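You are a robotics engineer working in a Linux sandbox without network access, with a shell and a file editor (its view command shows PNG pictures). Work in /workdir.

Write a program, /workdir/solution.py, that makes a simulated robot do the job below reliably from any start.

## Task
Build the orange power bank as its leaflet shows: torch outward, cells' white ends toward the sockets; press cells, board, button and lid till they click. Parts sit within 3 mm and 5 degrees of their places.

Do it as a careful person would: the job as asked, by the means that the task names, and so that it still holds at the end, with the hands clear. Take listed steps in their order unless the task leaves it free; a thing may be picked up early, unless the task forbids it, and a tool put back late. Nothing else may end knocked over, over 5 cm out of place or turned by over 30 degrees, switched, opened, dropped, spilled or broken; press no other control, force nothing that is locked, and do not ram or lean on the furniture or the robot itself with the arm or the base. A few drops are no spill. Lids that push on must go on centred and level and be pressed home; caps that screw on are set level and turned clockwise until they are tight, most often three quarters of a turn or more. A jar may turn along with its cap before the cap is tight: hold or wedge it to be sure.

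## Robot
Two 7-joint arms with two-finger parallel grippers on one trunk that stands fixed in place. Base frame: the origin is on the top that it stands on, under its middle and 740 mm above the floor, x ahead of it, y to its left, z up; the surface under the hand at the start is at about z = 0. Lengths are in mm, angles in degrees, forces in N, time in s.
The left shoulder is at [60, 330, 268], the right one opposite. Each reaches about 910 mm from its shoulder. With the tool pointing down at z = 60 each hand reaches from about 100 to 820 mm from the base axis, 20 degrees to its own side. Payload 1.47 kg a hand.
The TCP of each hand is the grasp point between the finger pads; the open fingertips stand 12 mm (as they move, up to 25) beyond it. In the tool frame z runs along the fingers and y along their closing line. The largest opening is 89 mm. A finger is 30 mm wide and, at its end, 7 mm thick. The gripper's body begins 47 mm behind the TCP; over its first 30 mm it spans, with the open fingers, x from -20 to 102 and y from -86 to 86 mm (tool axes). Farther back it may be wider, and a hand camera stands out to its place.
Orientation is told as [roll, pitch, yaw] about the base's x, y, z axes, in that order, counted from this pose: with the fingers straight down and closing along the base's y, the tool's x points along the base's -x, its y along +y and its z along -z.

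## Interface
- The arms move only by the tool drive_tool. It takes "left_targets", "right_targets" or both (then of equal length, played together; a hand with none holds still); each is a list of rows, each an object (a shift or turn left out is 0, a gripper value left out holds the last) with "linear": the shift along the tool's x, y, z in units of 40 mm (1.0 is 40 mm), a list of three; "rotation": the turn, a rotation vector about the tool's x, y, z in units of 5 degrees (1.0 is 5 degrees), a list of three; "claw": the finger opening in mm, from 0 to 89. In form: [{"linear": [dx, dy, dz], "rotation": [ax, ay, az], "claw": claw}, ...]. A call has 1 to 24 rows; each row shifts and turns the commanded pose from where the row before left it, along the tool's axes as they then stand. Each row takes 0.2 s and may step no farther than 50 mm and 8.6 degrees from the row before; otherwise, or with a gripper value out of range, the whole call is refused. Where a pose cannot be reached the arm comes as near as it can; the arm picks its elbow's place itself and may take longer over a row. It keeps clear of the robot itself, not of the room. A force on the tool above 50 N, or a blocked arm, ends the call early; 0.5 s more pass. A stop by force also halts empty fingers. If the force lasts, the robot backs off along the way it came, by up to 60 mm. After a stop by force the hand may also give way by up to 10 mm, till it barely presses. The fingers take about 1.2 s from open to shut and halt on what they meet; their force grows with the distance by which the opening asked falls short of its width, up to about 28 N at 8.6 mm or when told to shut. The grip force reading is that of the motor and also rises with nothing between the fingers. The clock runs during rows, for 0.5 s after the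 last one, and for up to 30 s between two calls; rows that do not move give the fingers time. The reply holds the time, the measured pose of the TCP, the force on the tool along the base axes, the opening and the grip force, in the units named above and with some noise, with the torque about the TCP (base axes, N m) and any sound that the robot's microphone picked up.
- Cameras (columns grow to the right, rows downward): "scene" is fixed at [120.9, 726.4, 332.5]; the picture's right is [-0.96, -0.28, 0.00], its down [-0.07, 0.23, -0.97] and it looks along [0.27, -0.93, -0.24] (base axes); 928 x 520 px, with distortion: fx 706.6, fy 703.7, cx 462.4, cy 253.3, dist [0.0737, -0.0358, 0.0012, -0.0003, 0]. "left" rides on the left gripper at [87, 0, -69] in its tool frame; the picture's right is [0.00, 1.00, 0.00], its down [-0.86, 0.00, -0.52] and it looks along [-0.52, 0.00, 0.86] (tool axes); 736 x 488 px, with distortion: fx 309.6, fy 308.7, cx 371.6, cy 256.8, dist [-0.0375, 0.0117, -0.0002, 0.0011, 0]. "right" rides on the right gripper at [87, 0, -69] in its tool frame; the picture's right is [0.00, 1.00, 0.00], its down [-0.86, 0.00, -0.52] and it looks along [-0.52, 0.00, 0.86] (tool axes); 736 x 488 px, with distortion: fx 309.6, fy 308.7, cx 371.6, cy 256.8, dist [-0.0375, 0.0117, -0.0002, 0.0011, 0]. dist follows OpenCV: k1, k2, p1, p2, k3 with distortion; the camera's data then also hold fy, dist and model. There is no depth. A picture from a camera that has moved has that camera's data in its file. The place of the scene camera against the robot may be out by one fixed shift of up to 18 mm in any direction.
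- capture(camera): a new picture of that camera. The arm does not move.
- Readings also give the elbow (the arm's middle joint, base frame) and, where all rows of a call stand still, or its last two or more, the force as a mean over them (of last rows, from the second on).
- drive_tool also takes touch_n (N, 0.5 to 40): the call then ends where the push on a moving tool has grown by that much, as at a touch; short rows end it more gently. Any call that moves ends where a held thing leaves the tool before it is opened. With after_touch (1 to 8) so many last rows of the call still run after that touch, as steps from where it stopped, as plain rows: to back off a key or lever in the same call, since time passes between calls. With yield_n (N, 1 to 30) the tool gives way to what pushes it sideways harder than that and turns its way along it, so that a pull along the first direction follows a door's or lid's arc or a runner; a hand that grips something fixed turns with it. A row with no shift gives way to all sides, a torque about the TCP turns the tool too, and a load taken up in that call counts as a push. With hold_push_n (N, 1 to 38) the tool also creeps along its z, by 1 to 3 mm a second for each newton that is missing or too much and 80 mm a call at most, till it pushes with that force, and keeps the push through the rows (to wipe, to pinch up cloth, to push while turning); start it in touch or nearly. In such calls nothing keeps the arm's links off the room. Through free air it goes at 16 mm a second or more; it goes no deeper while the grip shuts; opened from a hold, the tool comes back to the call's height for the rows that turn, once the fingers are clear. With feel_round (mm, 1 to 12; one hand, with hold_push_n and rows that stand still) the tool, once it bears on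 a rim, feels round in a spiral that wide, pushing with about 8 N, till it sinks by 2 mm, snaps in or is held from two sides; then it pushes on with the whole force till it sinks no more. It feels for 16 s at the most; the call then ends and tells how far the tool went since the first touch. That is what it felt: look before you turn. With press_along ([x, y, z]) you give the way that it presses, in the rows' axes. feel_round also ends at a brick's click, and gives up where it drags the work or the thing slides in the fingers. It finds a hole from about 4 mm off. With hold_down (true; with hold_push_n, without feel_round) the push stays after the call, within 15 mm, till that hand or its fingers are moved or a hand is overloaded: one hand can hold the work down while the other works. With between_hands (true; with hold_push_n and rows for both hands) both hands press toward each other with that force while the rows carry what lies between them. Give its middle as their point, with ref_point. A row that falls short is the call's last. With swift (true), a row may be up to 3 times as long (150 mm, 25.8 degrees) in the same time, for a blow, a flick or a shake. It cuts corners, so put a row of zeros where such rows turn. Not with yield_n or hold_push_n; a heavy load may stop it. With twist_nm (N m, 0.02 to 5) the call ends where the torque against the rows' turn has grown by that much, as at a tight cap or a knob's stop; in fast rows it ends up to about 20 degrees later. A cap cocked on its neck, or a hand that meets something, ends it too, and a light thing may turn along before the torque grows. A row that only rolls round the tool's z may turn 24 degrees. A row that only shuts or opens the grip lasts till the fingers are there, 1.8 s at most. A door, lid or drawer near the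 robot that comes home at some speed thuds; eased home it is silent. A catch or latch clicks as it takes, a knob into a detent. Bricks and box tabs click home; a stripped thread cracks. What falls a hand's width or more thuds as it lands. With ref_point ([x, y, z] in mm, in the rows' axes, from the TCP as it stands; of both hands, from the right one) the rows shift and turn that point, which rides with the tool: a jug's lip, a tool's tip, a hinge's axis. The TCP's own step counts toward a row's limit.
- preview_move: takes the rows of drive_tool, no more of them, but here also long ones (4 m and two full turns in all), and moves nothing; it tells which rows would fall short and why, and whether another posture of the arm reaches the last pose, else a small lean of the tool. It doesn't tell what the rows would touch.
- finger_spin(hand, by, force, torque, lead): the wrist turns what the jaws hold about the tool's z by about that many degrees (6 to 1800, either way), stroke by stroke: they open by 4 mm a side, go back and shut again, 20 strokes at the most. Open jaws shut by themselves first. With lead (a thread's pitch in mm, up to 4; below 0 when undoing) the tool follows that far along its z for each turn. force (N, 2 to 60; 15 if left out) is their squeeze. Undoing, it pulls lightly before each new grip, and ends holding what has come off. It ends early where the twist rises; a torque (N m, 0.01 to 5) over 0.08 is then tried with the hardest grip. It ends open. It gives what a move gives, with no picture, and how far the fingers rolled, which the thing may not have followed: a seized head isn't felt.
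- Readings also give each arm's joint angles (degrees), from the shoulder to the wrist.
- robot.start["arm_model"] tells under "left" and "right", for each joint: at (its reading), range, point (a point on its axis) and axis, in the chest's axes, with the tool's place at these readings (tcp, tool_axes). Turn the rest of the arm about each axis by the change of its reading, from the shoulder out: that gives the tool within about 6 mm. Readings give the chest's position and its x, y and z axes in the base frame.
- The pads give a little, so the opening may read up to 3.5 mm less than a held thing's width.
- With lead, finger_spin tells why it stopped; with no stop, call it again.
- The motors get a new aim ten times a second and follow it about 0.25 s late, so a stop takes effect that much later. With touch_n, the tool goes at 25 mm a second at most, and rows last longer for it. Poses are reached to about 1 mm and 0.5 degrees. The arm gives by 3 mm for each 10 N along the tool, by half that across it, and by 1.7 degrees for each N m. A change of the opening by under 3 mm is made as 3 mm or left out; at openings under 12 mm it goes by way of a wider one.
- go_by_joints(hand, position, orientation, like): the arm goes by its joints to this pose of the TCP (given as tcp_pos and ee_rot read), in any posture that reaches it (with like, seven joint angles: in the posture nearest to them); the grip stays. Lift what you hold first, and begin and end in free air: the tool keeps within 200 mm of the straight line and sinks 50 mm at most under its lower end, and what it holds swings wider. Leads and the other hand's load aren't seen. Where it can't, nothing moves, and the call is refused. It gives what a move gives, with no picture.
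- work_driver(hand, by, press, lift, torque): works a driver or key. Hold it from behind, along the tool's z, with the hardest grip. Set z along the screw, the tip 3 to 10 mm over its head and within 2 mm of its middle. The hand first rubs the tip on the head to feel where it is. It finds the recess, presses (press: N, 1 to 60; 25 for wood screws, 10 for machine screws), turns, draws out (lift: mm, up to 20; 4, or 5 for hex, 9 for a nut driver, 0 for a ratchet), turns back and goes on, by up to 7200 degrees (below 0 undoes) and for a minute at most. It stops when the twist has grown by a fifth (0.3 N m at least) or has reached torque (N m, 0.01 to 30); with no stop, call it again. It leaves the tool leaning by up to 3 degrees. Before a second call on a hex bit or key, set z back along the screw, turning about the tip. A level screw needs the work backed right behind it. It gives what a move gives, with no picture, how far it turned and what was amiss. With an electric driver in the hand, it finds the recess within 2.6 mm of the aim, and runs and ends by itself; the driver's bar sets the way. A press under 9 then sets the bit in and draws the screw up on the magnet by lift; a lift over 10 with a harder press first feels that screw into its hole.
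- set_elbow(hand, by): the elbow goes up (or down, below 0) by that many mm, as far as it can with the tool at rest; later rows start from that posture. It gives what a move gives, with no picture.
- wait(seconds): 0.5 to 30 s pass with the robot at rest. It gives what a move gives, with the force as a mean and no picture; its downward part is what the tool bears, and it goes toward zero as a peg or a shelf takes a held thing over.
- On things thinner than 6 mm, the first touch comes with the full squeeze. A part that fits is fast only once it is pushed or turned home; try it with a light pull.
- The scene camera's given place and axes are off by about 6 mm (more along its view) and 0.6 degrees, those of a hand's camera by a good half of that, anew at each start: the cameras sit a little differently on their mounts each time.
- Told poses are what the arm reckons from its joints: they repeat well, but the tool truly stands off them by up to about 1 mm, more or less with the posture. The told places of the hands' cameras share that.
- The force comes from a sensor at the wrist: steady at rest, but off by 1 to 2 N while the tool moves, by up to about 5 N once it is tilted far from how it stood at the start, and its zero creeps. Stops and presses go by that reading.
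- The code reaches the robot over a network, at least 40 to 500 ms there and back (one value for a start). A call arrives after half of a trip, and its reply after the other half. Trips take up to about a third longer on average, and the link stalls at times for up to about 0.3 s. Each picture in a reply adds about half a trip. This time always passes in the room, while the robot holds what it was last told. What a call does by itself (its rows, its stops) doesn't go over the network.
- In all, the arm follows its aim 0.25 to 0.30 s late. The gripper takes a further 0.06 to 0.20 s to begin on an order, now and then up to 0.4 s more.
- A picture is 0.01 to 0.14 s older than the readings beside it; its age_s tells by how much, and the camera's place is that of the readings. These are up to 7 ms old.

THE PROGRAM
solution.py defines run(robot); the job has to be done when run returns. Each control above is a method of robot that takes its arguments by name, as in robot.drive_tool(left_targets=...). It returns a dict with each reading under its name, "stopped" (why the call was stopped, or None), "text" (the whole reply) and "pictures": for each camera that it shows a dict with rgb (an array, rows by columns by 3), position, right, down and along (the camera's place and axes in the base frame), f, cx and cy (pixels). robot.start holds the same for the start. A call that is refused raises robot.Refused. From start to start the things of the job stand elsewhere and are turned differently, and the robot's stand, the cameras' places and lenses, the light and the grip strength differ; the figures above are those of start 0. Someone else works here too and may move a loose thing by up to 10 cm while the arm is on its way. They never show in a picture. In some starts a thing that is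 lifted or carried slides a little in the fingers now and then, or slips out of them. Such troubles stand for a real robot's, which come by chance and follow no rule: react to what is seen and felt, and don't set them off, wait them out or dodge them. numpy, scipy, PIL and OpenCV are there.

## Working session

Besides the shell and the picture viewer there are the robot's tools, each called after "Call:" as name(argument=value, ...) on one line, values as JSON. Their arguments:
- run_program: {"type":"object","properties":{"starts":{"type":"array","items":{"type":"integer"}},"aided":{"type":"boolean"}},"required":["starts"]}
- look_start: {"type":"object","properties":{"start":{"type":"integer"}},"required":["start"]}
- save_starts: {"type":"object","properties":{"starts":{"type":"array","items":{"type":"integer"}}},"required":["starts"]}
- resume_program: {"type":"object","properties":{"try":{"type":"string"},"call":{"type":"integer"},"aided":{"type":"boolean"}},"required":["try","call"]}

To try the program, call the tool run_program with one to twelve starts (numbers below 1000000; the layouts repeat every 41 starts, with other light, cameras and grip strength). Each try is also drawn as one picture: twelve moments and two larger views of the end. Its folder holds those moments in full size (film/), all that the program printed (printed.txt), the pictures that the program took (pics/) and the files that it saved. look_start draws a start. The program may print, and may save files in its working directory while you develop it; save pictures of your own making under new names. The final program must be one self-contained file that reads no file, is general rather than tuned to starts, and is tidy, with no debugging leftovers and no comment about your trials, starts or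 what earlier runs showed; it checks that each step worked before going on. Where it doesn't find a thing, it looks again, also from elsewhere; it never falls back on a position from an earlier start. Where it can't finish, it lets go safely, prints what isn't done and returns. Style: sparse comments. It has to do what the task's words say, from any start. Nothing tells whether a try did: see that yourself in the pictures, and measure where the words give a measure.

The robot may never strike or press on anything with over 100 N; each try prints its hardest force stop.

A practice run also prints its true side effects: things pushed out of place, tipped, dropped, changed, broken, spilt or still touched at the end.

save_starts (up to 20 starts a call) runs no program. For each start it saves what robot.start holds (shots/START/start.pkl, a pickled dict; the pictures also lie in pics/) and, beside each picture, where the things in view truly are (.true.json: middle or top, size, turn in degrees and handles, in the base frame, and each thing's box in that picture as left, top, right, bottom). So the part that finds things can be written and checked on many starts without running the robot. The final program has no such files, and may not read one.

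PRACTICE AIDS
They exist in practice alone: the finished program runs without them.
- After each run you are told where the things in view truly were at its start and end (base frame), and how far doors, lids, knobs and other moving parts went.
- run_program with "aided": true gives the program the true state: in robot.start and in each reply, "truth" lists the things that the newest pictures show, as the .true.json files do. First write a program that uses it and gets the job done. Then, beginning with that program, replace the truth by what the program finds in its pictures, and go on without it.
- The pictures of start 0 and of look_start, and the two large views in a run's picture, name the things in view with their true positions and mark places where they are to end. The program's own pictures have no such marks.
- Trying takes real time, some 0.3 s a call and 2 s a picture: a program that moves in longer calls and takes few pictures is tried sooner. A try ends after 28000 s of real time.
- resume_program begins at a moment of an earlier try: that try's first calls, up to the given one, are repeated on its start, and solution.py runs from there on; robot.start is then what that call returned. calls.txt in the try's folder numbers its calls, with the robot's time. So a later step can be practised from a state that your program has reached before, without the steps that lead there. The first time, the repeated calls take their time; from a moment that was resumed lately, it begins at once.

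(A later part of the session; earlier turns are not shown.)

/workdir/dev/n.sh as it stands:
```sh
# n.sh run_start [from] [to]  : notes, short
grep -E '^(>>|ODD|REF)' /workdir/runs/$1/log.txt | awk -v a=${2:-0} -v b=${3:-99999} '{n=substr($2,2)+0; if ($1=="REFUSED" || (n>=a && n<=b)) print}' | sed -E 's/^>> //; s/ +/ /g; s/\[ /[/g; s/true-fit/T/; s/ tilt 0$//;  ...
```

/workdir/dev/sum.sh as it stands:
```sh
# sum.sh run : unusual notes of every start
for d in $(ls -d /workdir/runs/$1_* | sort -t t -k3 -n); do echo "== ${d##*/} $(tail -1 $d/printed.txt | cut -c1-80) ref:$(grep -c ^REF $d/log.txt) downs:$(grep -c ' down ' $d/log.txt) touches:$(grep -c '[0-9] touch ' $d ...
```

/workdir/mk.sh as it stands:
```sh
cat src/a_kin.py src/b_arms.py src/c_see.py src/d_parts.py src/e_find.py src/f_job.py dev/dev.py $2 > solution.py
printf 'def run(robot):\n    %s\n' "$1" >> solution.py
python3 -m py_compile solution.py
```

View /workdir/pics/t1.png

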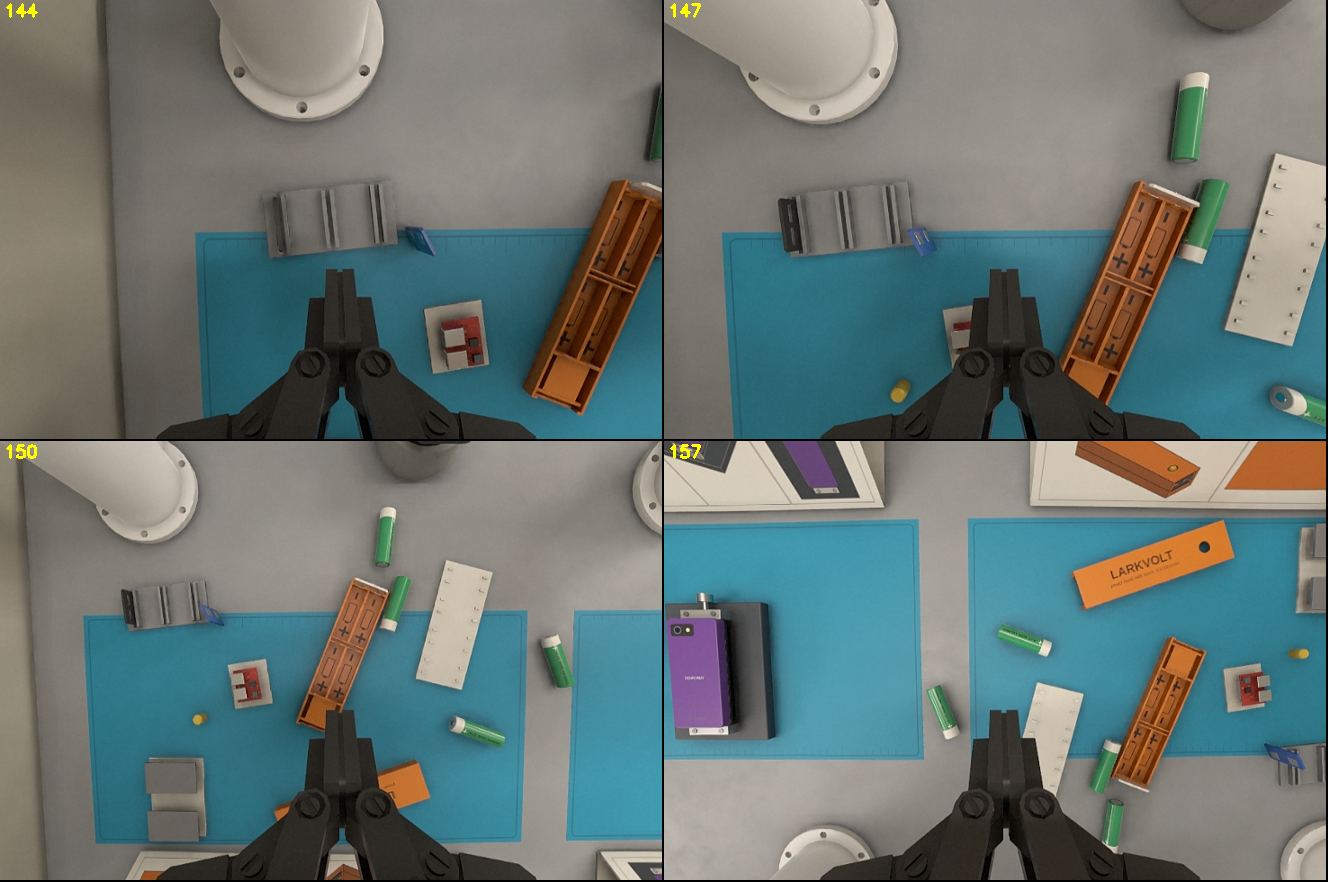

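View /workdir/pics/t.png

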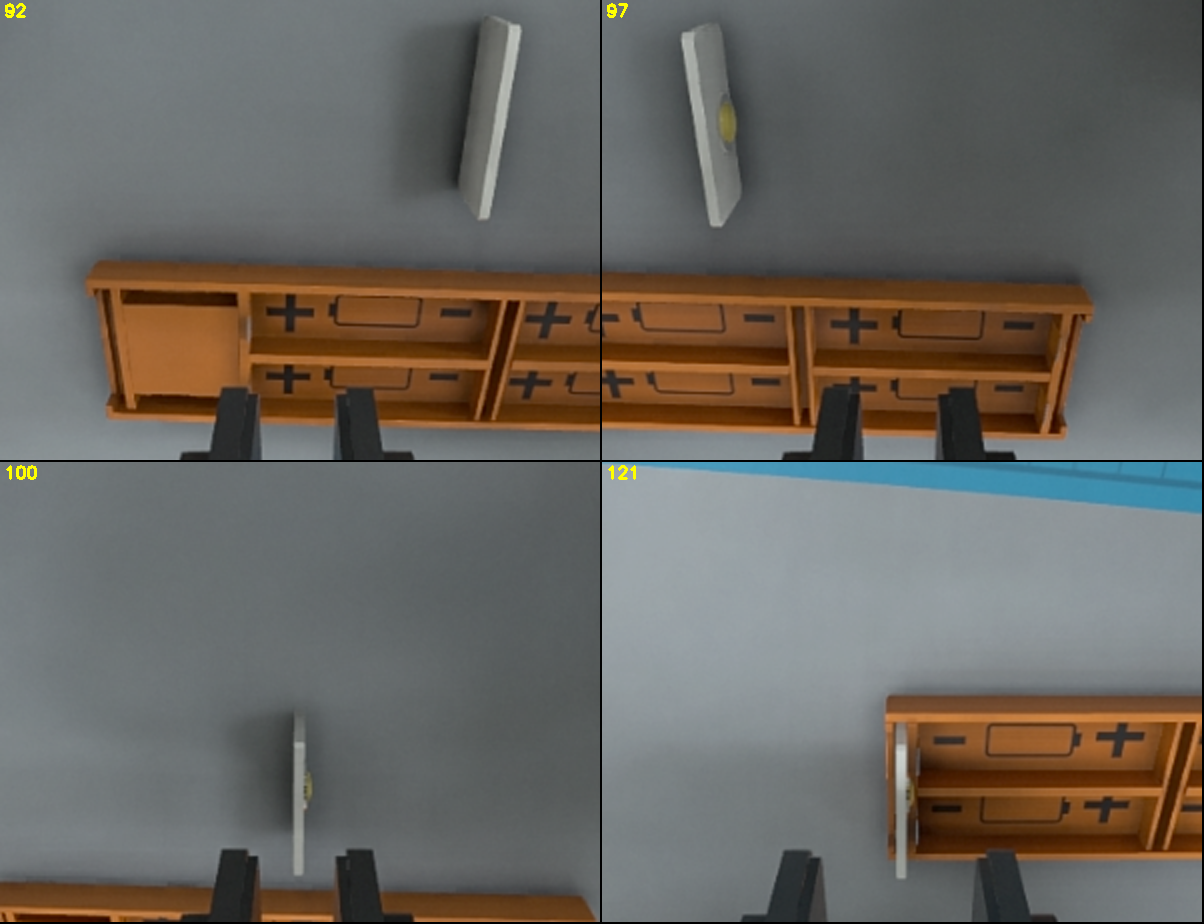

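```bash
cd /workdir; sh mk.sh 'attempt(Dev(robot))'
```

```text
(no output)
```

Call:
run_program(starts=[15,16,17,18,19,10,11,12], aided=true)

```text
start 15: the program ran to its end; ended at 919 s after 662 calls; force stops 0; side effects: none; picture: runs/043_start15/film.png
truly, at the start (base frame, mm): orange bank shell middle [125.0, -138.0, 6.0], turned -100.0 degrees; white torch plate middle [241.0, -241.0, 15.0], turned -90.0 degrees; blue contact plate middle [241.0, -279.0, 15.0], turned -90.0 degrees; black socket plate middle [241.0, -317.0, 15.0], turned -90.0 degrees; grey foam pad middle [324.0, -378.0, 15.0], turned -107.0 degrees; grey foam pad middle [384.0, -396.0, 15.0], turned -107.0 degrees; green battery cell middle [201.0, -22.0, 9.0], turned 83.0 degrees; green battery cell middle [231.0, -166.0, 9.0], turned -116.0 degrees; green battery cell middle [303.0, 133.0, 9.0], turned -50.0 degrees; green battery cell middle [372.0, -154.0, 9.0], turned 55.0 degrees; red power board middle [428.0, -259.0, 17.0], turned -120.0 degrees; yellow push button middle [149.0, -258.0, 7.0], turned 1.0 degrees; orange bank lid middle [405.0, -41.0, 7.0], turned 5.0 degrees; leaflet middle [620.0, -115.0, 133.0], turned -92.0 degrees; power board rest middle [429.0, -258.0, 7.0], turned -120.0 degrees; white cell rest middle [305.0, 45.0, 3.0], turned -90.0 degrees
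truly, at the end (base frame, mm): orange bank shell middle [86.0, -135.0, 6.0], turned -145.0 degrees; red power board middle [27.0, -176.0, 14.0], turned -144.0 degrees; yellow push button middle [34.0, -172.0, 21.0], turned 169.0 degrees; orange bank lid middle [86.0, -135.0, 20.0], turned -145.0 degrees; leaflet middle [619.0, 450.0, 133.0], turned -90.0 degrees
DONE

start 16: the program ran to its end; ended at 805 s after 592 calls; force stops 0; side effects: none; picture: runs/043_start16/film.png
truly, at the start (base frame, mm): orange bank shell middle [361.0, -339.0, 6.0], turned -100.0 degrees; white torch plate middle [147.0, -425.0, 15.0], turned -92.0 degrees; blue contact plate middle [145.0, -463.0, 15.0], turned -92.0 degrees; black socket plate middle [143.0, -501.0, 15.0], turned -92.0 degrees; grey foam pad middle [412.0, -515.0, 15.0], turned -94.0 degrees; grey foam pad middle [474.0, -519.0, 15.0], turned -94.0 degrees; green battery cell middle [271.0, -237.0, 9.0], turned -1.0 degrees; green battery cell middle [186.0, -354.0, 9.0], turned 31.0 degrees; green battery cell middle [163.0, -221.0, 9.0], turned -76.0 degrees; green battery cell middle [256.0, -60.0, 9.0], turned -26.0 degrees; red power board middle [237.0, -424.0, 17.0], turned -81.0 degrees; yellow push button middle [297.0, -549.0, 7.0], turned 133.0 degrees; orange bank lid middle [353.0, -626.0, 7.0], turned -12.0 degrees; white cell rest middle [305.0, -155.0, 3.0], turned -90.0 degrees; grey plate rest middle [145.0, -463.0, 5.0], turned -92.0 degrees; power board rest middle [237.0, -424.0, 7.0], turned -81.0 degrees
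truly, at the end (base frame, mm): orange bank shell middle [357.0, -344.0, 6.0], turned -101.0 degrees; white torch plate middle [375.0, -255.0, 14.0], turned -101.0 degrees; blue contact plate middle [360.0, -327.0, 14.0], turned -101.0 degrees; black socket plate middle [339.0, -432.0, 14.0], turned 79.0 degrees; grey foam pad middle [367.0, -291.0, 23.0], turned -101.0 degrees; grey foam pad middle [352.0, -362.0, 23.0], turned -101.0 degrees; green battery cell middle [356.0, -289.0, 12.0], turned -101.0 degrees; green battery cell middle [364.0, -364.0, 12.0], turned -101.0 degrees; green battery cell middle [342.0, -360.0, 12.0], turned -101.0 degrees; green battery cell middle [378.0, -293.0, 12.0], turned -101.0 degrees; red power board middle [343.0, -413.0, 14.0], turned -100.0 degrees; yellow push button middle [344.0, -405.0, 21.0], turned 159.0 degrees; orange bank lid middle [357.0, -344.0, 20.0], turned -101.0 degrees; red scrap tray middle [380.0, 405.0, 10.0], turned -90.0 degrees; port board rest middle [265.0, 385.0, 7.0], turned -90.0 degrees; purple back cover middle [325.0, 250.0, 35.0], turned -90.0 degrees
DONE

start 17: the program ran to its end; ended at 850 s after 547 calls; force stops 0; side effects: none; picture: runs/043_start17/film.png
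truly, at the start (base frame, mm): orange bank shell middle [358.0, -394.0, 6.0], turned -178.0 degrees; white torch plate middle [177.0, -440.0, 15.0], turned -103.0 degrees; blue contact plate middle [169.0, -477.0, 15.0], turned -103.0 degrees; black socket plate middle [160.0, -514.0, 15.0], turned -103.0 degrees; grey foam pad middle [434.0, -552.0, 15.0], turned -77.0 degrees; grey foam pad middle [494.0, -538.0, 15.0], turned -77.0 degrees; green battery cell middle [329.0, -238.0, 9.0], turned -150.0 degrees; green battery cell middle [329.0, -38.0, 9.0], turned 103.0 degrees; green battery cell middle [432.0, -76.0, 9.0], turned 162.0 degrees; green battery cell middle [201.0, -286.0, 9.0], turned -4.0 degrees; red power board middle [318.0, -511.0, 17.0], turned -88.0 degrees; yellow push button middle [488.0, -433.0, 7.0], turned 77.0 degrees; orange bank lid middle [449.0, -229.0, 7.0], turned -79.0 degrees; grey plate rest middle [169.0, -477.0, 5.0], turned -103.0 degrees; leaflet middle [618.0, -254.0, 133.0], turned -91.0 degrees; white cell rest middle [305.0, -155.0, 3.0], turned -90.0 degrees
truly, at the end (base frame, mm): orange bank shell middle [358.0, -394.0, 6.0], turned -178.0 degrees; white torch plate middle [448.0, -391.0, 14.0], turned -178.0 degrees; blue contact plate middle [375.0, -393.0, 14.0], turned -178.0 degrees; black socket plate middle [268.0, -397.0, 14.0], turned -178.0 degrees; grey foam pad middle [411.0, -392.0, 23.0], turned -178.0 degrees; grey foam pad middle [339.0, -395.0, 23.0], turned 2.0 degrees; green battery cell middle [411.0, -381.0, 12.0], turned -178.0 degrees; green battery cell middle [339.0, -406.0, 12.0], turned -178.0 degrees; green battery cell middle [412.0, -403.0, 12.0], turned -178.0 degrees; green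 battery cell middle [339.0, -384.0, 12.0], turned -178.0 degrees; red power board middle [287.0, -396.0, 14.0], turned -177.0 degrees; yellow push button middle [295.0, -396.0, 21.0], turned 77.0 degrees; orange bank lid middle [358.0, -394.0, 20.0], turned -178.0 degrees; red scrap tray middle [380.0, 405.0, 10.0], turned -90.0 degrees; leaflet middle [619.0, 250.0, 133.0], turned -90.0 degrees; purple back cover middle [325.0, 250.0, 35.0], turned -90.0 degrees
DONE

start 18: the program ran to its end; ended at 698 s after 532 calls; force stops 0; side effects: none; picture: runs/043_start18/film.png
truly, at the start (base frame, mm): orange bank shell middle [293.0, -115.0, 6.0], turned 122.0 degrees; white torch plate middle [242.0, -271.0, 15.0], turned -97.0 degrees; blue contact plate middle [237.0, -308.0, 15.0], turned -97.0 degrees; black socket plate middle [232.0, -346.0, 15.0], turned -97.0 degrees; grey foam pad middle [320.0, -406.0, 15.0], turned -61.0 degrees; grey foam pad middle [374.0, -377.0, 15.0], turned -61.0 degrees; green battery cell middle [346.0, 171.0, 9.0], turned -156.0 degrees; green battery cell middle [163.0, 33.0, 9.0], turned 84.0 degrees; green battery cell middle [456.0, 55.0, 9.0], turned 39.0 degrees; red power board middle [361.0, -283.0, 17.0], turned -92.0 degrees; yellow push button middle [489.0, -164.0, 7.0], turned -70.0 degrees; orange bank lid middle [414.0, -138.0, 7.0], turned -85.0 degrees; power board rest middle [361.0, -283.0, 7.0], turned -92.0 degrees; white cell rest middle [305.0, 45.0, 3.0], turned -90.0 degrees; leaflet middle [619.0, -146.0, 133.0], turned -88.0 degrees; foam pad rest middle [347.0, -392.0, 7.0], turned -61.0 degrees
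truly, at the end (base frame, mm): orange bank shell middle [297.0, -114.0, 6.0], turned 122.0 degrees; white torch plate middle [345.0, -190.0, 14.0], turned 123.0 degrees; blue contact plate middle [306.0, -128.0, 14.0], turned 122.0 degrees; black socket plate middle [248.0, -38.0, 14.0], turned 123.0 degrees; grey foam pad middle [286.0, -97.0, 23.0], turned -58.0 degrees; grey foam pad middle [326.0, -159.0, 23.0], turned -58.0 degrees; green battery cell middle [334.0, -153.0, 12.0], turned 122.0 degrees; green battery cell middle [277.0, -104.0, 12.0], turned 122.0 degrees; green battery cell middle [296.0, -92.0, 12.0], turned 122.0 degrees; green battery cell middle [316.0, -165.0, 12.0], turned 122.0 degrees; red power board middle [258.0, -54.0, 14.0], turned 123.0 degrees; yellow push button middle [263.0, -61.0, 21.0], turned -136.0 degrees; orange bank lid middle [297.0, -114.0, 20.0], turned 122.0 degrees; leaflet middle [619.0, 450.0, 133.0], turned -90.0 degrees
DONE

start 19: the program ran to its end; ended at 720 s after 550 calls; force stops 0; side effects: none; picture: runs/043_start19/film.png
truly, at the start (base frame, mm): orange bank shell middle [130.0, -109.0, 6.0], turned 95.0 degrees; white torch plate middle [263.0, -256.0, 15.0], turned -102.0 degrees; blue contact plate middle [255.0, -293.0, 15.0], turned -102.0 degrees; black socket plate middle [247.0, -330.0, 15.0], turned -102.0 degrees; grey foam pad middle [413.0, -331.0, 15.0], turned -85.0 degrees; grey foam pad middle [475.0, -326.0, 15.0], turned -85.0 degrees; green battery cell middle [355.0, 120.0, 9.0], turned -8.0 degrees; green battery cell middle [267.0, -66.0, 9.0], turned 39.0 degrees; green battery cell middle [252.0, 69.0, 13.0], turned -153.0 degrees; green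 battery cell middle [454.0, 83.0, 9.0], turned -121.0 degrees; red power board middle [352.0, -147.0, 17.0], turned -107.0 degrees; yellow push button middle [364.0, -54.0, 7.0], turned 130.0 degrees; orange bank lid middle [472.0, -130.0, 7.0], turned -96.0 degrees; foam pad rest middle [444.0, -328.0, 7.0], turned -85.0 degrees; leaflet middle [619.0, -130.0, 133.0], turned -90.0 degrees; grey plate rest middle [255.0, -293.0, 5.0], turned -102.0 degrees
truly, at the end (base frame, mm): orange bank shell middle [132.0, -130.0, 6.0], turned 94.0 degrees; black socket plate middle [126.0, -40.0, 14.0], turned 93.0 degrees; red power board middle [127.0, -58.0, 14.0], turned 95.0 degrees; yellow push button middle [128.0, -67.0, 21.0], turned 103.0 degrees; orange bank lid middle [132.0, -130.0, 20.0], turned 94.0 degrees; leaflet middle [619.0, 450.0, 133.0], turned -90.0 degrees
DONE

start 10: the program ran to its end; ended at 1036 s after 602 calls; force stops 0; side effects: none; picture: runs/043_start10/film.png
truly, at the start (base frame, mm): orange bank shell middle [277.0, -170.0, 6.0], turned 0.0 degrees; white torch plate middle [169.0, -250.0, 15.0], turned -63.0 degrees; blue contact plate middle [186.0, -284.0, 15.0], turned -63.0 degrees; black socket plate middle [203.0, -318.0, 15.0], turned -63.0 degrees; grey foam pad middle [411.0, -303.0, 15.0], turned -93.0 degrees; grey foam pad middle [473.0, -306.0, 15.0], turned -93.0 degrees; green battery cell middle [476.0, -74.0, 9.0], turned 108.0 degrees; green battery cell middle [219.0, 137.0, 9.0], turned 78.0 degrees; green battery cell middle [335.0, 158.0, 9.0], turned 86.0 degrees; green battery cell middle [149.0, 2.0, 9.0], turned 143.0 degrees; red power board middle [299.0, -256.0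, 17.0], turned -120.0 degrees; yellow push button middle [370.0, -219.0, 7.0], turned 8.0 degrees; orange bank lid middle [415.0, -120.0, 7.0], turned -90.0 degrees; leaflet middle [619.0, -130.0, 133.0], turned -90.0 degrees; power board rest middle [300.0, -255.0, 7.0], turned -120.0 degrees; grey plate rest middle [186.0, -284.0, 5.0], turned -63.0 degrees
truly, at the end (base frame, mm): orange bank shell middle [276.0, -167.0, 6.0], turned 0.0 degrees; red power board middle [348.0, -167.0, 14.0], turned 2.0 degrees; yellow push button middle [339.0, -167.0, 21.0], turned -9.0 degrees; orange bank lid middle [276.0, -167.0, 20.0], turned 0.0 degrees; leaflet middle [619.0, 450.0, 133.0], turned -90.0 degrees
DONE

start 11: the program ran to its end; ended at 931 s after 583 calls; force stops 0; side effects: none; picture: runs/043_start11/film.png
truly, at the start (base frame, mm): orange bank shell middle [339.0, -119.0, 6.0], turned -96.0 degrees; white torch plate middle [203.0, -244.0, 15.0], turned -88.0 degrees; blue contact plate middle [204.0, -282.0, 15.0], turned -88.0 degrees; black socket plate middle [205.0, -320.0, 15.0], turned -88.0 degrees; grey foam pad middle [335.0, -361.0, 15.0], turned -98.0 degrees; grey foam pad middle [397.0, -369.0, 15.0], turned -98.0 degrees; green battery cell middle [232.0, -131.0, 9.0], turned -149.0 degrees; green battery cell middle [158.0, 24.0, 11.0], turned -140.0 degrees; green battery cell middle [255.0, -189.0, 9.0], turned 168.0 degrees; green battery cell middle [467.0, 86.0, 9.0], turned 86.0 degrees; red power board middle [350.0, -273.0, 17.0], turned -78.0 degrees; yellow push button middle [64.0, -243.0, 7.0], turned 11.0 degrees; orange bank lid middle [443.0, -162.0, 7.0], turned -97.0 degrees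; foam pad rest middle [366.0, -365.0, 7.0], turned -98.0 degrees; leaflet middle [625.0, -142.0, 133.0], turned -90.0 degrees; power board rest middle [350.0, -272.0, 7.0], turned -78.0 degrees
truly, at the end (base frame, mm): orange bank shell middle [335.0, -119.0, 6.0], turned -97.0 degrees; white torch plate middle [346.0, -29.0, 14.0], turned -97.0 degrees; blue contact plate middle [337.0, -103.0, 14.0], turned -97.0 degrees; black socket plate middle [324.0, -209.0, 14.0], turned -97.0 degrees; grey foam pad middle [341.0, -67.0, 23.0], turned 83.0 degrees; green battery cell middle [330.0, -65.0, 12.0], turned -97.0 degrees; green battery cell middle [343.0, -140.0, 12.0], turned -97.0 degrees; green battery cell middle [352.0, -68.0, 12.0], turned -97.0 degrees; green battery cell middle [321.0, -137.0, 12.0], turned -97.0 degrees; red power board middle [326.0, -190.0, 14.0], turned -96.0 degrees; yellow push button middle [327.0, -182.0, 21.0], turned -146.0 degrees; orange bank lid middle [335.0, -119.0, 20.0], turned -97.0 degrees; purple back cover middle [325.0, 450.0, 35.0], turned -90.0 degrees; leaflet middle [619.0, 450.0, 133.0], turned -90.0 degrees; clamped phone middle [329.0, 450.0, 19.0], turned -90.0 degrees
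DONE

start 12: the program ran to its end; ended at 653 s after 504 calls; force stops 0; side effects: none; picture: runs/043_start12/film.png
truly, at the start (base frame, mm): orange bank shell middle [254.0, -65.0, 6.0], turned 2.0 degrees; white torch plate middle [237.0, -203.0, 15.0], turned -97.0 degrees; blue contact plate middle [233.0, -241.0, 15.0], turned -97.0 degrees; black socket plate middle [228.0, -278.0, 15.0], turned -97.0 degrees; grey foam pad middle [283.0, -380.0, 15.0], turned -76.0 degrees; grey foam pad middle [344.0, -365.0, 15.0], turned -76.0 degrees; green battery cell middle [356.0, 30.0, 9.0], turned 159.0 degrees; green battery cell middle [320.0, -155.0, 9.0], turned 46.0 degrees; green battery cell middle [61.0, 100.0, 9.0], turned -124.0 degrees; green battery cell middle [476.0, -101.0, 9.0], turned 113.0 degrees; red power board middle [344.0, -251.0, 17.0], turned -85.0 degrees; yellow push button middle [453.0, -265.0, 7.0], turned -56.0 degrees; orange bank lid middle [407.0, -104.0, 7.0], turned -92.0 degrees; power board rest middle [344.0, -250.0, 7.0], turned -85.0 degrees; foam pad rest middle [314.0, -372.0, 7.0], turned -76.0 degrees; white cell rest middle [211.0, 46.0, 3.0], turned -99.0 degrees
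truly, at the end (base frame, mm): orange bank shell middle [254.0, -63.0, 6.0], turned 3.0 degrees; red power board middle [325.0, -60.0, 14.0], turned 4.0 degrees; yellow push button middle [317.0, -61.0, 21.0], turned -153.0 degrees; orange bank lid middle [254.0, -63.0, 20.0], turned 3.0 degrees; purple back cover middle [325.0, 450.0, 35.0], turned -90.0 degrees; leaflet middle [619.0, 450.0, 133.0], turned -90.0 degrees; clamped phone middle [329.0, 450.0, 19.0], turned -90.0 degrees; red scrap tray middle [380.0, 605.0, 10.0], turned -90.0 degrees; port board rest middle [265.0, 585.0, 7.0], turned -90.0 degrees
DONE
```

```bash
cd /workdir; H=14 sh dev/sum.sh 043 | grep -v "would fall short"
```

```text
== 043_start10 DONE ref:0 downs:14 touches:7
ODD #43 go_by_joints left ['stopped (left hand): the held thing left the tool; the commanded pose is now the measured one']
#43 again the torch plate slipped out of the fingers
#60 plan relay left cost 23 price 6 [ 171.09 -185.77] lift 0.0
#92 plan relay up left cost 321 price 187 [275. -96.] lift 0.0
#500 SLIDE pad [ 0.43 -1.13 3.47 0. ] w 35.9
#532 SLIDE pad [-0.13 -0.28 2.47 0. ] w 35.9
== 043_start11 DONE ref:0 downs:13 touches:7
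ODD #54 drive_tool left ['the left tool went since the first touch: [1.3, 0.5, 0.0]']
#143 again the cell is not where it was
#225 SLIDE cell [-0.75 0.98 2.83 0. ] w 17.6
#229 slid cell
#270 SLIDE cell [ 0.09 -2.4 0.31 0. ] w 18.1
#385 plan relay left cost 176 price 31 [ 62.23 -241.91] lift 0.0
ODD #508 drive_tool right ['stopped in row 3 (right hand): the held thing left the tool; the commanded pose is now the measured one']
#557 slid lid
== 043_start12 DONE ref:0 downs:14 touches:7
== 043_start15 DONE ref:27 downs:16 touches:7
#20 plan shell -40 0 -45 left cost 28 price 0 [ 124.26 -137.93] lift 0.0
ODD #118 drive_tool left ['the left tool went since the first touch: [1.4, 3.0, -7.9]', 'stopped in row 2 (left hand): it sank and bears again, or is 
#389 again the left hand cannot come down there
#397 again no clear way for the left arm
#397 plan relay left cost 83 price 31 [ 149.2 -257.73] lift 0.0
#547 again the pad lies askew
#613 slid lid
== 043_start16 DONE ref:7 downs:12 touches:7
ODD #135 drive_tool right ['stopped in row 5 (right hand): the held thing left the tool; the commanded pose is now the measured one']
#135 again the socket plate slipped out of the fingers
#563 SLIDE lid [ 1.47 -0.69 1.71 0. ] w 46.4
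#565 slid lid
== 043_start17 DONE ref:5 downs:13 touches:7
ODD #145 drive_tool right ['the right tool went since the first touch: [0.8, 0.5, -0.1]']
#296 SLIDE cell [ 0.44 -2.13 -0.53 0. ] w 18.0
#435 plan relay right cost 185 price 80 [ 493.71 -537.37] lift 0.0
#521 slid lid
== 043_start18 DONE ref:0 downs:13 touches:7
#42 SLIDE torch plate [-2.02 0.13 -0.6 0. ] w 2.3
#156 slid cell
== 043_start19 DONE ref:2 downs:13 touches:7
#20 plan shell 0 -20 0 left cost 16 price 0 [ 129.13 -108.51] lift 0.0
#64 SLIDE torch plate [1.11 1.96 0.53 0. ] w 2.6
#103 SLIDE contact plate [ 0.28 -2.09 0.69 0. ] w 2.6
#527 slid lid
```

```bash
cd /workdir; W=170 sh dev/n.sh 043_start11 465 583 | grep -v -E "would fall" | uniq -c -f1 | head -60; grep -E '^#(50[4-9]|51[0-2]) ' runs/043_start11/log.txt | cut -c1-260
```

```text
      1 #470 load pad [2.44 0.01 -6.06 0 -5.63 -0.01] 0.83 | T [0.8 2.4 5.5] -180 tilt 1
      1 #470 shell [-0.5 -0.38 0.12 0 0 0.01] 0.97 | T [0.6 0.1 -0.4] 0
      1 #473 shell [0.07 -0.11 0.33 0 -0.02 -0.01] 0.97 | T [0.7 0.1 -0.7] 0
      1 #475 down pad [-0.03 0.34 -0.01 -0.12 0 0.08] -0.0 
      1 #481 shell [-0.37 0.02 -0.1 0 0 -0.03] 0.99 | T [0.7 -0.2 -0.6] 0
      1 #481 check pad [0.81 0.2 -0.96 -0.04 -0.46 -0.15] 0.99 | T [1. 0 0.4] -180
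      1 #481 paint pad 0.97
      1 #481 ==== STEP 10 pad real 718s
      1 #481 plan pad right cost 92 price 0 [395.12 -368.96] lift 0.0
      1 #492 calibrated right 0.95 [1.16 0.71 6.34 0.1 -0.16 0.13]
      1 #505 sight pad [-0.98 1.49 -0.48 0 0 -0.14] 0.85 | T [0.3 -0.8 0.4] -0
      1 ODD #508 drive_tool right ['stopped in row 3 (right hand): the held thing left the tool; the commanded pose is now the measured one']
      1 #509 shut pad [-0.2 0.09 -0.48 -0.1 0.3 -0.23] (36.0, 4.4, ([-0.8, -0.2, 1. ])) 
      1 #517 load pad [3.76 0 -5.11 0 -3.15 0 ] 0.84 | T [0.2 3.9 4.6] 0
      1 #517 shell [0 1.06 0.3 0 0 0.02] 0.99 | T [-0.4 -0.1 -0.9] 0
      1 #520 shell [0 -0.03 -0.04 0 0 0.01] 0.94 | T [-0.3 -0.1 -0.9] 0
      1 #522 down pad [-0.08 0.59 -0.04 -0.2 0.1 0.09] -0.0 
      1 #528 shell [0 -0.03 0.34 0 -0.01 0.04] 0.99 | T [-0.3 -0.1 -1.2] 0
      1 #528 check pad [-0.22 0.26 -1.17 -0.02 0.09 -0.27] 0.91 | T [-0.2 -1. 0 ] 0
      1 #528 paint pad 0.97
      1 #528 ==== STEP 11 lid real 782s
      1 #528 plan lid right cost 48 price 0 [442.13 -162.27] lift 0.0
      1 #537 sight lid [-1.05 0.75 -0.5 0 0 0.16] 0.94 | T [0 -0.7 0.6] -0
      1 #537 way lid 2.02 [(-0.32)]
      1 #540 shut lid [-0.06 0.2 0.23 0.1 0.1 0.03] (46.3, 27.4, ([-0.3, -0.2, 1. ])) 
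      1 #557 load lid [-0.04 0 -0.66 0 0.19 0.02] 0.99 | T [-0.5 -0.1 0.3] 0
      1 #557 slid lid
      1 #557 shell [-0.25 0.17 -0.51 0.03 0.17 0.01] 0.82 | T [-0.5 -0.3 -0.7] 0
      1 #563 down lid [-0.06 -0.13 -0.74 -0.1 0.09 -0.08] -1.5 
      1 #569 check lid [-0.25 -0.07 0.82 -0.14 0.16 0.05] 1.0 | T [-0.5 -0.6 1.1] 0
      1 #569 paint lid 0.65
      1 #574 touch lid [-0.27 -0.38 -1.14 -0.1 0 -0.06] [-0.7 -0.4 0.9] 
      1 #579 pressed lid [0.9 0.88 0.56 -0.5 0.2 -0.06] (([-3.4, -3.4, 24.7]), 1) 
#504 wait None {'seconds': 0.5}
#505 capture None {'camera': 'right'}
#506 drive_tool right {} t=816.1 p=[396.8, -368.2, 55.2] r=[-0.3, -0.1, -97.5] F=[-1.1, -0.4, 0.3] M=[0.05, -0.14, -0.01] w=50.8 g=0.1 q=[95.4, 23.9, -96.4, 152.9, 41.0, 37.7, -118.7]
#507 drive_tool right {'touch_n': 5} t=818.4 p=[396.8, -368.2, 33.6] r=[-0.2, -0.1, -97.5] F=[-0.6, -0.5, 0.4] M=[0.08, -0.09, -0.01] w=50.8 g=0.0 q=[85.5, 20.8, -85.3, 153.2, 41.6, 32.2, -118.9]
#508 drive_tool right {} t=820.7 p=[396.7, -368.7, 33.9] r=[0.1, 0.3, -97.5] F=[-0.8, -0.3, 0.1] M=[0.05, -0.12, 0.0] w=41.2 g=1.1 q=[85.7, 20.4, -85.7, 153.4, 41.8, 31.8, -119.4] ['stopped in row 3 (right hand): the held thing left the tool; the commanded pos
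#509 drive_tool right {} t=822.2 p=[396.8, -368.4, 34.0] r=[0.1, 0.3, -97.5] F=[-0.8, -0.2, 1.0] M=[0.05, -0.11, -0.01] w=36.0 g=4.4 q=[85.7, 20.4, -85.7, 153.4, 41.8, 31.9, -119.3]
#510 drive_tool right {} t=824.1 p=[396.3, -368.6, 52.0] r=[0.1, 0.3, -97.5] F=[-0.4, -0.1, 0.5] M=[0.01, -0.07, -0.02] w=36.0 g=4.0 q=[94.8, 22.6, -95.9, 153.3, 40.8, 36.3, -118.9]
#511 drive_tool right {} t=825.4 p=[395.9, -368.9, 76.4] r=[0.2, 0.2, -97.5] F=[-0.7, -0.6, 0.5] M=[0.09, -0.12, -0.01] w=36.0 g=4.0 q=[102.5, 27.1, -105.2, 152.6, 40.9, 42.6, -119.3]
#512 go_by_joints right {} t=828.0 p=[489.9, -115.7, 127.6] r=[2.9, 14.9, -110.2] F=[-0.6, -0.5, 0.2] M=[0.08, -0.08, -0.01] w=36.0 g=4.2 q=[71.2, 4.9, -46.8, 134.8, 23.5, 31.2, -63.6] dq=4.1
```

```bash
cd /workdir; grep REFUSED runs/043_start15/log.txt runs/043_start16/log.txt runs/043_start17/log.txt| sed -E 's/.*\} //' | cut -c1-200 | sed -E 's/[0-9]+/N/g' | sort | uniq -c; ls runs/043_start11 runs/043_start11/film
```

```text
     39 it found no way there; nothing moved
runs/043_start11:
calls.txt
film
film.png
log.txt
meta.pkl
pics
printed.txt
solution.py
state1.pkl
state10.pkl
state11.pkl
state2.pkl
state3.pkl
state4.pkl
state5.pkl
state6.pkl
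state7.pkl
state8.pkl
state9.pkl

runs/043_start11/film:
00_0s.png
01_51s.png
02_74s.png
03_123s.png
04_172s.png
05_214s.png
06_316s.png
07_397s.png
08_547s.png
09_748s.png
10_831s.png
11_931s.png
```

```bash
cd /workdir; sh mk.sh 'attempt(Dev(robot),drops=(3,6,7,8,9,10,11))'
```

```text
(no output)
```

Call:
run_program(starts=[1,3,4,5,6,7], aided=true)

```text
start 1: the program ran to its end; ended at 1880 s after 804 calls; force stops 0; side effects: none; picture: runs/044_start1/film.png
truly, at the start (base frame, mm): orange bank shell middle [266.0, -167.0, 6.0], turned -5.0 degrees; white torch plate middle [227.0, -338.0, 15.0], turned -99.0 degrees; blue contact plate middle [221.0, -375.0, 15.0], turned -99.0 degrees; black socket plate middle [216.0, -413.0, 15.0], turned -99.0 degrees; grey foam pad middle [418.0, -359.0, 15.0], turned -87.0 degrees; grey foam pad middle [480.0, -357.0, 15.0], turned -87.0 degrees; green battery cell middle [277.0, -263.0, 9.0], turned 17.0 degrees; green battery cell middle [475.0, -51.0, 9.0], turned 105.0 degrees; green battery cell middle [164.0, 18.0, 9.0], turned -40.0 degrees; green battery cell middle [260.0, 78.0, 9.0], turned 175.0 degrees; red power board middle [321.0, -345.0, 17.0], turned -76.0 degrees; yellow push button middle [450.0, -472.0, 7.0], turned 137.0 degrees; orange bank lid middle [408.0, -182.0, 7.0], turned -89.0 degrees; power board rest middle [321.0, -344.0, 7.0], turned -76.0 degrees; grey plate rest middle [221.0, -375.0, 5.0], turned -99.0 degrees; leaflet middle [622.0, -166.0, 133.0], turned -91.0 degrees
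truly, at the end (base frame, mm): orange bank shell middle [264.0, -168.0, 6.0], turned -5.0 degrees; white torch plate middle [174.0, -160.0, 14.0], turned -5.0 degrees; blue contact plate middle [247.0, -166.0, 14.0], turned -5.0 degrees; black socket plate middle [354.0, -176.0, 14.0], turned -5.0 degrees; grey foam pad middle [413.0, -360.0, 15.0], turned -78.0 degrees; grey foam pad middle [479.0, -357.0, 15.0], turned -87.0 degrees; green battery cell middle [212.0, -152.0, 12.0], turned -5.0 degrees; green battery cell middle [282.0, -180.0, 12.0], turned -5.0 degrees; green battery cell middle [210.0, -174.0, 12.0], turned -5.0 degrees; green battery cell middle [284.0, -158.0, 12.0], turned -5.0 degrees; red power board middle [335.0, -174.0, 14.0], turned -6.0 degrees; yellow push button middle [442.0, -339.0, 9.0], turned 65.0 degrees; orange bank lid middle [408.0, -182.0, 7.0], turned -89.0 degrees; power board rest middle [321.0, -344.0, 7.0], turned -76.0 degrees; foam pad rest middle [449.0, -358.0, 7.0], turned -87.0 degrees; grey plate rest middle [221.0, -375.0, 5.0], turned -99.0 degrees
TROUBLE the button cannot be brought to its place

start 3: the program ran to its end; ended at 1479 s after 842 calls; force stops 0; side effects: none; picture: runs/044_start3/film.png
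truly, at the start (base frame, mm): orange bank shell middle [236.0, -368.0, 6.0], turned 42.0 degrees; white torch plate middle [219.0, -506.0, 15.0], turned -103.0 degrees; blue contact plate middle [210.0, -543.0, 15.0], turned -103.0 degrees; black socket plate middle [202.0, -580.0, 15.0], turned -103.0 degrees; grey foam pad middle [364.0, -555.0, 15.0], turned -90.0 degrees; grey foam pad middle [426.0, -555.0, 15.0], turned -90.0 degrees; green battery cell middle [125.0, -145.0, 9.0], turned -57.0 degrees; green battery cell middle [81.0, -501.0, 9.0], turned 65.0 degrees; green battery cell middle [277.0, -89.0, 9.0], turned 140.0 degrees; green battery cell middle [434.0, -458.0, 9.0], turned -94.0 degrees; red power board middle [295.0, -539.0, 17.0], turned -93.0 degrees; yellow push button middle [214.0, -647.0, 7.0], turned -47.0 degrees; orange bank lid middle [372.0, -382.0, 7.0], turned -89.0 degrees; leaflet middle [569.0, 200.0, 133.0], turned -90.0 degrees; grey plate rest middle [210.0, -543.0, 5.0], turned -103.0 degrees; purple back cover middle [275.0, 200.0, 35.0], turned -90.0 degrees
truly, at the end (base frame, mm): orange bank shell middle [238.0, -365.0, 6.0], turned 43.0 degrees; white torch plate middle [172.0, -427.0, 14.0], turned 43.0 degrees; blue contact plate middle [226.0, -377.0, 14.0], turned 43.0 degrees; black socket plate middle [304.0, -303.0, 14.0], turned 43.0 degrees; grey foam pad middle [364.0, -555.0, 15.0], turned -90.0 degrees; grey foam pad middle [426.0, -555.0, 15.0], turned -90.0 degrees; green battery cell middle [207.0, -410.0, 12.0], turned 43.0 degrees; green battery cell middle [192.0, -394.0, 12.0], turned 43.0 degrees; green battery cell middle [259.0, -360.0, 12.0], turned 43.0 degrees; green battery cell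 middle [244.0, -344.0, 12.0], turned 43.0 degrees; red power board middle [263.0, -525.0, 6.0], turned -94.0 degrees; yellow push button middle [214.0, -647.0, 7.0], turned -47.0 degrees; orange bank lid middle [372.0, -382.0, 7.0], turned -89.0 degrees; power board rest middle [296.0, -539.0, 7.0], turned -93.0 degrees; foam pad rest middle [395.0, -555.0, 7.0], turned -90.0 degrees; grey plate rest middle [210.0, -544.0, 5.0], turned -103.0 degrees
TROUBLE the board cannot be brought to its place

start 4: the program ran to its end; ended at 1396 s after 807 calls; force stops 0; side effects: none; picture: runs/044_start4/film.png
truly, at the start (base frame, mm): orange bank shell middle [328.0, -119.0, 6.0], turned -89.0 degrees; white torch plate middle [192.0, -199.0, 15.0], turned -87.0 degrees; blue contact plate middle [194.0, -237.0, 15.0], turned -87.0 degrees; black socket plate middle [196.0, -275.0, 15.0], turned -87.0 degrees; grey foam pad middle [408.0, -188.0, 15.0], turned -86.0 degrees; grey foam pad middle [470.0, -184.0, 15.0], turned -86.0 degrees; green battery cell middle [334.0, 22.0, 13.0], turned 128.0 degrees; green battery cell middle [153.0, -58.0, 9.0], turned -143.0 degrees; green battery cell middle [245.0, -129.0, 9.0], turned 59.0 degrees; green battery cell middle [169.0, 106.0, 9.0], turned -1.0 degrees; red power board middle [292.0, -309.0, 17.0], turned -63.0 degrees; yellow push button middle [130.0, -222.0, 7.0], turned 35.0 degrees; orange bank lid middle [455.0, 23.0, 7.0], turned -93.0 degrees; white cell rest middle [333.0, 42.0, 3.0], turned -87.0 degrees; foam pad rest middle [439.0, -186.0, 7.0], turned -86.0 degrees; leaflet middle [619.0, -130.0, 133.0], turned -90.0 degrees
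truly, at the end (base frame, mm): orange bank shell middle [329.0, -119.0, 6.0], turned -91.0 degrees; black socket plate middle [327.0, -209.0, 14.0], turned -91.0 degrees; grey foam pad middle [408.0, -188.0, 15.0], turned -86.0 degrees; grey foam pad middle [470.0, -184.0, 15.0], turned -86.0 degrees; green battery cell middle [317.0, -138.0, 12.0], turned -91.0 degrees; green battery cell middle [339.0, -138.0, 12.0], turned -91.0 degrees; red power board middle [327.0, -190.0, 14.0], turned -90.0 degrees; yellow push button middle [162.0, -154.0, 6.0], turned -8.0 degrees; orange bank lid middle [455.0, 23.0, 7.0], turned -93.0 degrees; grey plate rest middle [194.0, -238.0, 5.0], turned -87.0 degrees; power board rest middle [291.0, -307.0, 7.0], turned -63.0 degrees; white cell rest middle [333.0, 42.0, 3.0], turned -87.0 degrees; foam pad rest middle [439.0, -186.0, 7.0], turned -86.0 degrees; leaflet middle [619.0, -130.0, 133.0], turned -90.0 degrees
TROUBLE the button is not where it was

start 5: the program ran to its end; ended at 1498 s after 707 calls; force stops 0; side effects: none; picture: runs/044_start5/film.png
truly, at the start (base frame, mm): orange bank shell middle [280.0, -376.0, 6.0], turned 149.0 degrees; white torch plate middle [246.0, -536.0, 15.0], turned -90.0 degrees; blue contact plate middle [246.0, -574.0, 15.0], turned -90.0 degrees; black socket plate middle [246.0, -612.0, 15.0], turned -90.0 degrees; grey foam pad middle [317.0, -684.0, 15.0], turned -87.0 degrees; grey foam pad middle [379.0, -682.0, 15.0], turned -87.0 degrees; green battery cell middle [141.0, -572.0, 9.0], turned -28.0 degrees; green battery cell middle [162.0, -245.0, 9.0], turned 4.0 degrees; green battery cell middle [456.0, -259.0, 9.0], turned 26.0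 degrees; green battery cell middle [290.0, -152.0, 9.0], turned -151.0 degrees; red power board middle [335.0, -545.0, 17.0], turned -86.0 degrees; yellow push button middle [258.0, -658.0, 7.0], turned -84.0 degrees; orange bank lid middle [440.0, -470.0, 7.0], turned 81.0 degrees; grey plate rest middle [246.0, -574.0, 5.0], turned -90.0 degrees; purple back cover middle [325.0, 150.0, 35.0], turned -90.0 degrees; power board rest middle [335.0, -545.0, 7.0], turned -86.0 degrees
truly, at the end (base frame, mm): orange bank shell middle [283.0, -375.0, 6.0], turned 149.0 degrees; white torch plate middle [361.0, -422.0, 14.0], turned 149.0 degrees; blue contact plate middle [298.0, -384.0, 14.0], turned 149.0 degrees; black socket plate middle [206.0, -329.0, 14.0], turned 149.0 degrees; grey foam pad middle [317.0, -684.0, 15.0], turned -87.0 degrees; green battery cell middle [261.0, -375.0, 12.0], turned 149.0 degrees; green battery cell middle [272.0, -356.0, 12.0], turned 149.0 degrees; green battery cell middle [323.0, -412.0, 12.0], turned 149.0 degrees; green battery cell middle [334.0, -393.0, 12.0], turned 149.0 degrees; red power board middle [494.0, -433.0, 4.0], turned -137.0 degrees; yellow push button middle [258.0, -658.0, 7.0], turned -84.0 degrees; orange bank lid middle [440.0, -472.0, 7.0], turned 81.0 degrees; white cell rest middle [305.0, -255.0, 3.0], turned -90.0 degrees; purple back cover middle [325.0, 150.0, 35.0], turned -90.0 degrees; clamped phone middle [329.0, 150.0, 19.0], turned -90.0 degrees; leaflet middle [619.0, 150.0, 133.0], turned -90.0 degrees
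TROUBLE the board cannot be brought to its place

start 6: the program ran to its end; ended at 2627 s after 1793 calls; force stops 0; side effects: none; picture: runs/044_start6/film.png
truly, at the start (base frame, mm): orange bank shell middle [203.0, -122.0, 6.0], turned -138.0 degrees; white torch plate middle [252.0, -306.0, 15.0], turned -107.0 degrees; blue contact plate middle [241.0, -343.0, 15.0], turned -107.0 degrees; black socket plate middle [231.0, -379.0, 15.0], turned -107.0 degrees; grey foam pad middle [421.0, -204.0, 15.0], turned -94.0 degrees; grey foam pad middle [483.0, -208.0, 15.0], turned -94.0 degrees; green battery cell middle [335.0, 186.0, 9.0], turned -166.0 degrees; green battery cell middle [296.0, 121.0, 9.0], turned -111.0 degrees; green battery cell middle [370.0, 103.0, 11.0], turned -97.0 degrees; green battery cell middle [142.0, 78.0, 9.0], turned -132.0 degrees; red power board middle [344.0, -237.0, 17.0], turned -97.0 degrees; yellow push button middle [336.0, -367.0, 7.0], turned 28.0 degrees; orange bank lid middle [441.0, 65.0, 7.0], turned -93.0 degrees; foam pad rest middle [452.0, -206.0, 7.0], turned -94.0 degrees; power board rest middle [344.0, -236.0, 7.0], turned -97.0 degrees; leaflet middle [619.0, -118.0, 133.0], turned -90.0 degrees
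truly, at the end (base frame, mm): orange bank shell middle [192.0, -94.0, 6.0], turned -143.0 degrees; white torch plate middle [264.0, -40.0, 14.0], turned -143.0 degrees; blue contact plate middle [205.0, -84.0, 14.0], turned -143.0 degrees; black socket plate middle [119.0, -148.0, 14.0], turned 37.0 degrees; grey foam pad middle [421.0, -204.0, 15.0], turned -94.0 degrees; grey foam pad middle [483.0, -208.0, 15.0], turned -94.0 degrees; green battery cell middle [183.0, -115.0, 12.0], turned -143.0 degrees; green battery cell middle [228.0, -53.0, 12.0], turned -143.0 degrees; green battery cell middle [241.0, -71.0, 12.0], turned -143.0 degrees; green battery cell middle [170.0, -97.0, 12.0], turned -143.0 degrees; red power board middle [135.0, -137.0, 14.0], turned -142.0 degrees; yellow push button middle [146.0, -128.0, 20.0], turned 135.0 degrees; orange bank lid middle [441.0, 65.0, 7.0], turned -93.0 degrees; grey plate rest middle [243.0, -339.0, 5.0], turned -107.0 degrees; power board rest middle [344.0, -236.0, 7.0], turned -97.0 degrees; white cell rest middle [305.0, 45.0, 3.0], turned -90.0 degrees
TROUBLE the button is not where it was

start 7: the program ran to its end; ended at 1403 s after 929 calls; force stops 0; side effects: none; picture: runs/044_start7/film.png
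truly, at the start (base frame, mm): orange bank shell middle [177.0, -87.0, 6.0], turned 9.0 degrees; white torch plate middle [200.0, -253.0, 15.0], turned -76.0 degrees; blue contact plate middle [209.0, -290.0, 15.0], turned -76.0 degrees; black socket plate middle [217.0, -327.0, 15.0], turned -76.0 degrees; grey foam pad middle [381.0, -363.0, 15.0], turned -93.0 degrees; grey foam pad middle [443.0, -366.0, 15.0], turned -93.0 degrees; green battery cell middle [203.0, -176.0, 9.0], turned -133.0 degrees; green battery cell middle [316.0, -62.0, 9.0], turned -95.0 degrees; green battery cell middle [161.0, 40.0, 9.0], turned 17.0 degrees; green battery cell middle [337.0, -174.0, 9.0], turned 107.0 degrees; red power board middle [328.0, -259.0, 17.0], turned -93.0 degrees; yellow push button middle [313.0, -331.0, 7.0], turned 133.0 degrees; orange bank lid middle [440.0, -85.0, 7.0], turned 84.0 degrees; leaflet middle [617.0, -101.0, 133.0], turned -92.0 degrees; white cell rest middle [305.0, 45.0, 3.0], turned -90.0 degrees; grey plate rest middle [209.0, -290.0, 5.0], turned -76.0 degrees
truly, at the end (base frame, mm): orange bank shell middle [182.0, -80.0, 6.0], turned 11.0 degrees; white torch plate middle [93.0, -96.0, 14.0], turned 11.0 degrees; blue contact plate middle [166.0, -83.0, 14.0], turned 11.0 degrees; black socket plate middle [271.0, -63.0, 14.0], turned 11.0 degrees; grey foam pad middle [381.0, -363.0, 15.0], turned -93.0 degrees; grey foam pad middle [443.0, -366.0, 15.0], turned -93.0 degrees; green battery cell middle [199.0, -65.0, 12.0], turned 11.0 degrees; green battery cell middle [128.0, -79.0, 12.0], turned 11.0 degrees; green battery cell middle [203.0, -87.0, 12.0], turned 11.0 degrees; green battery cell middle [132.0,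 -100.0, 12.0], turned 11.0 degrees; red power board middle [252.0, -66.0, 14.0], turned 12.0 degrees; yellow push button middle [245.0, -66.0, 20.0], turned -80.0 degrees; orange bank lid middle [440.0, -85.0, 7.0], turned 84.0 degrees; white cell rest middle [305.0, 45.0, 3.0], turned -90.0 degrees; purple back cover middle [325.0, 450.0, 35.0], turned -90.0 degrees; leaflet middle [617.0, -101.0, 133.0], turned -92.0 degrees
TROUBLE the button cannot be brought to its place
```

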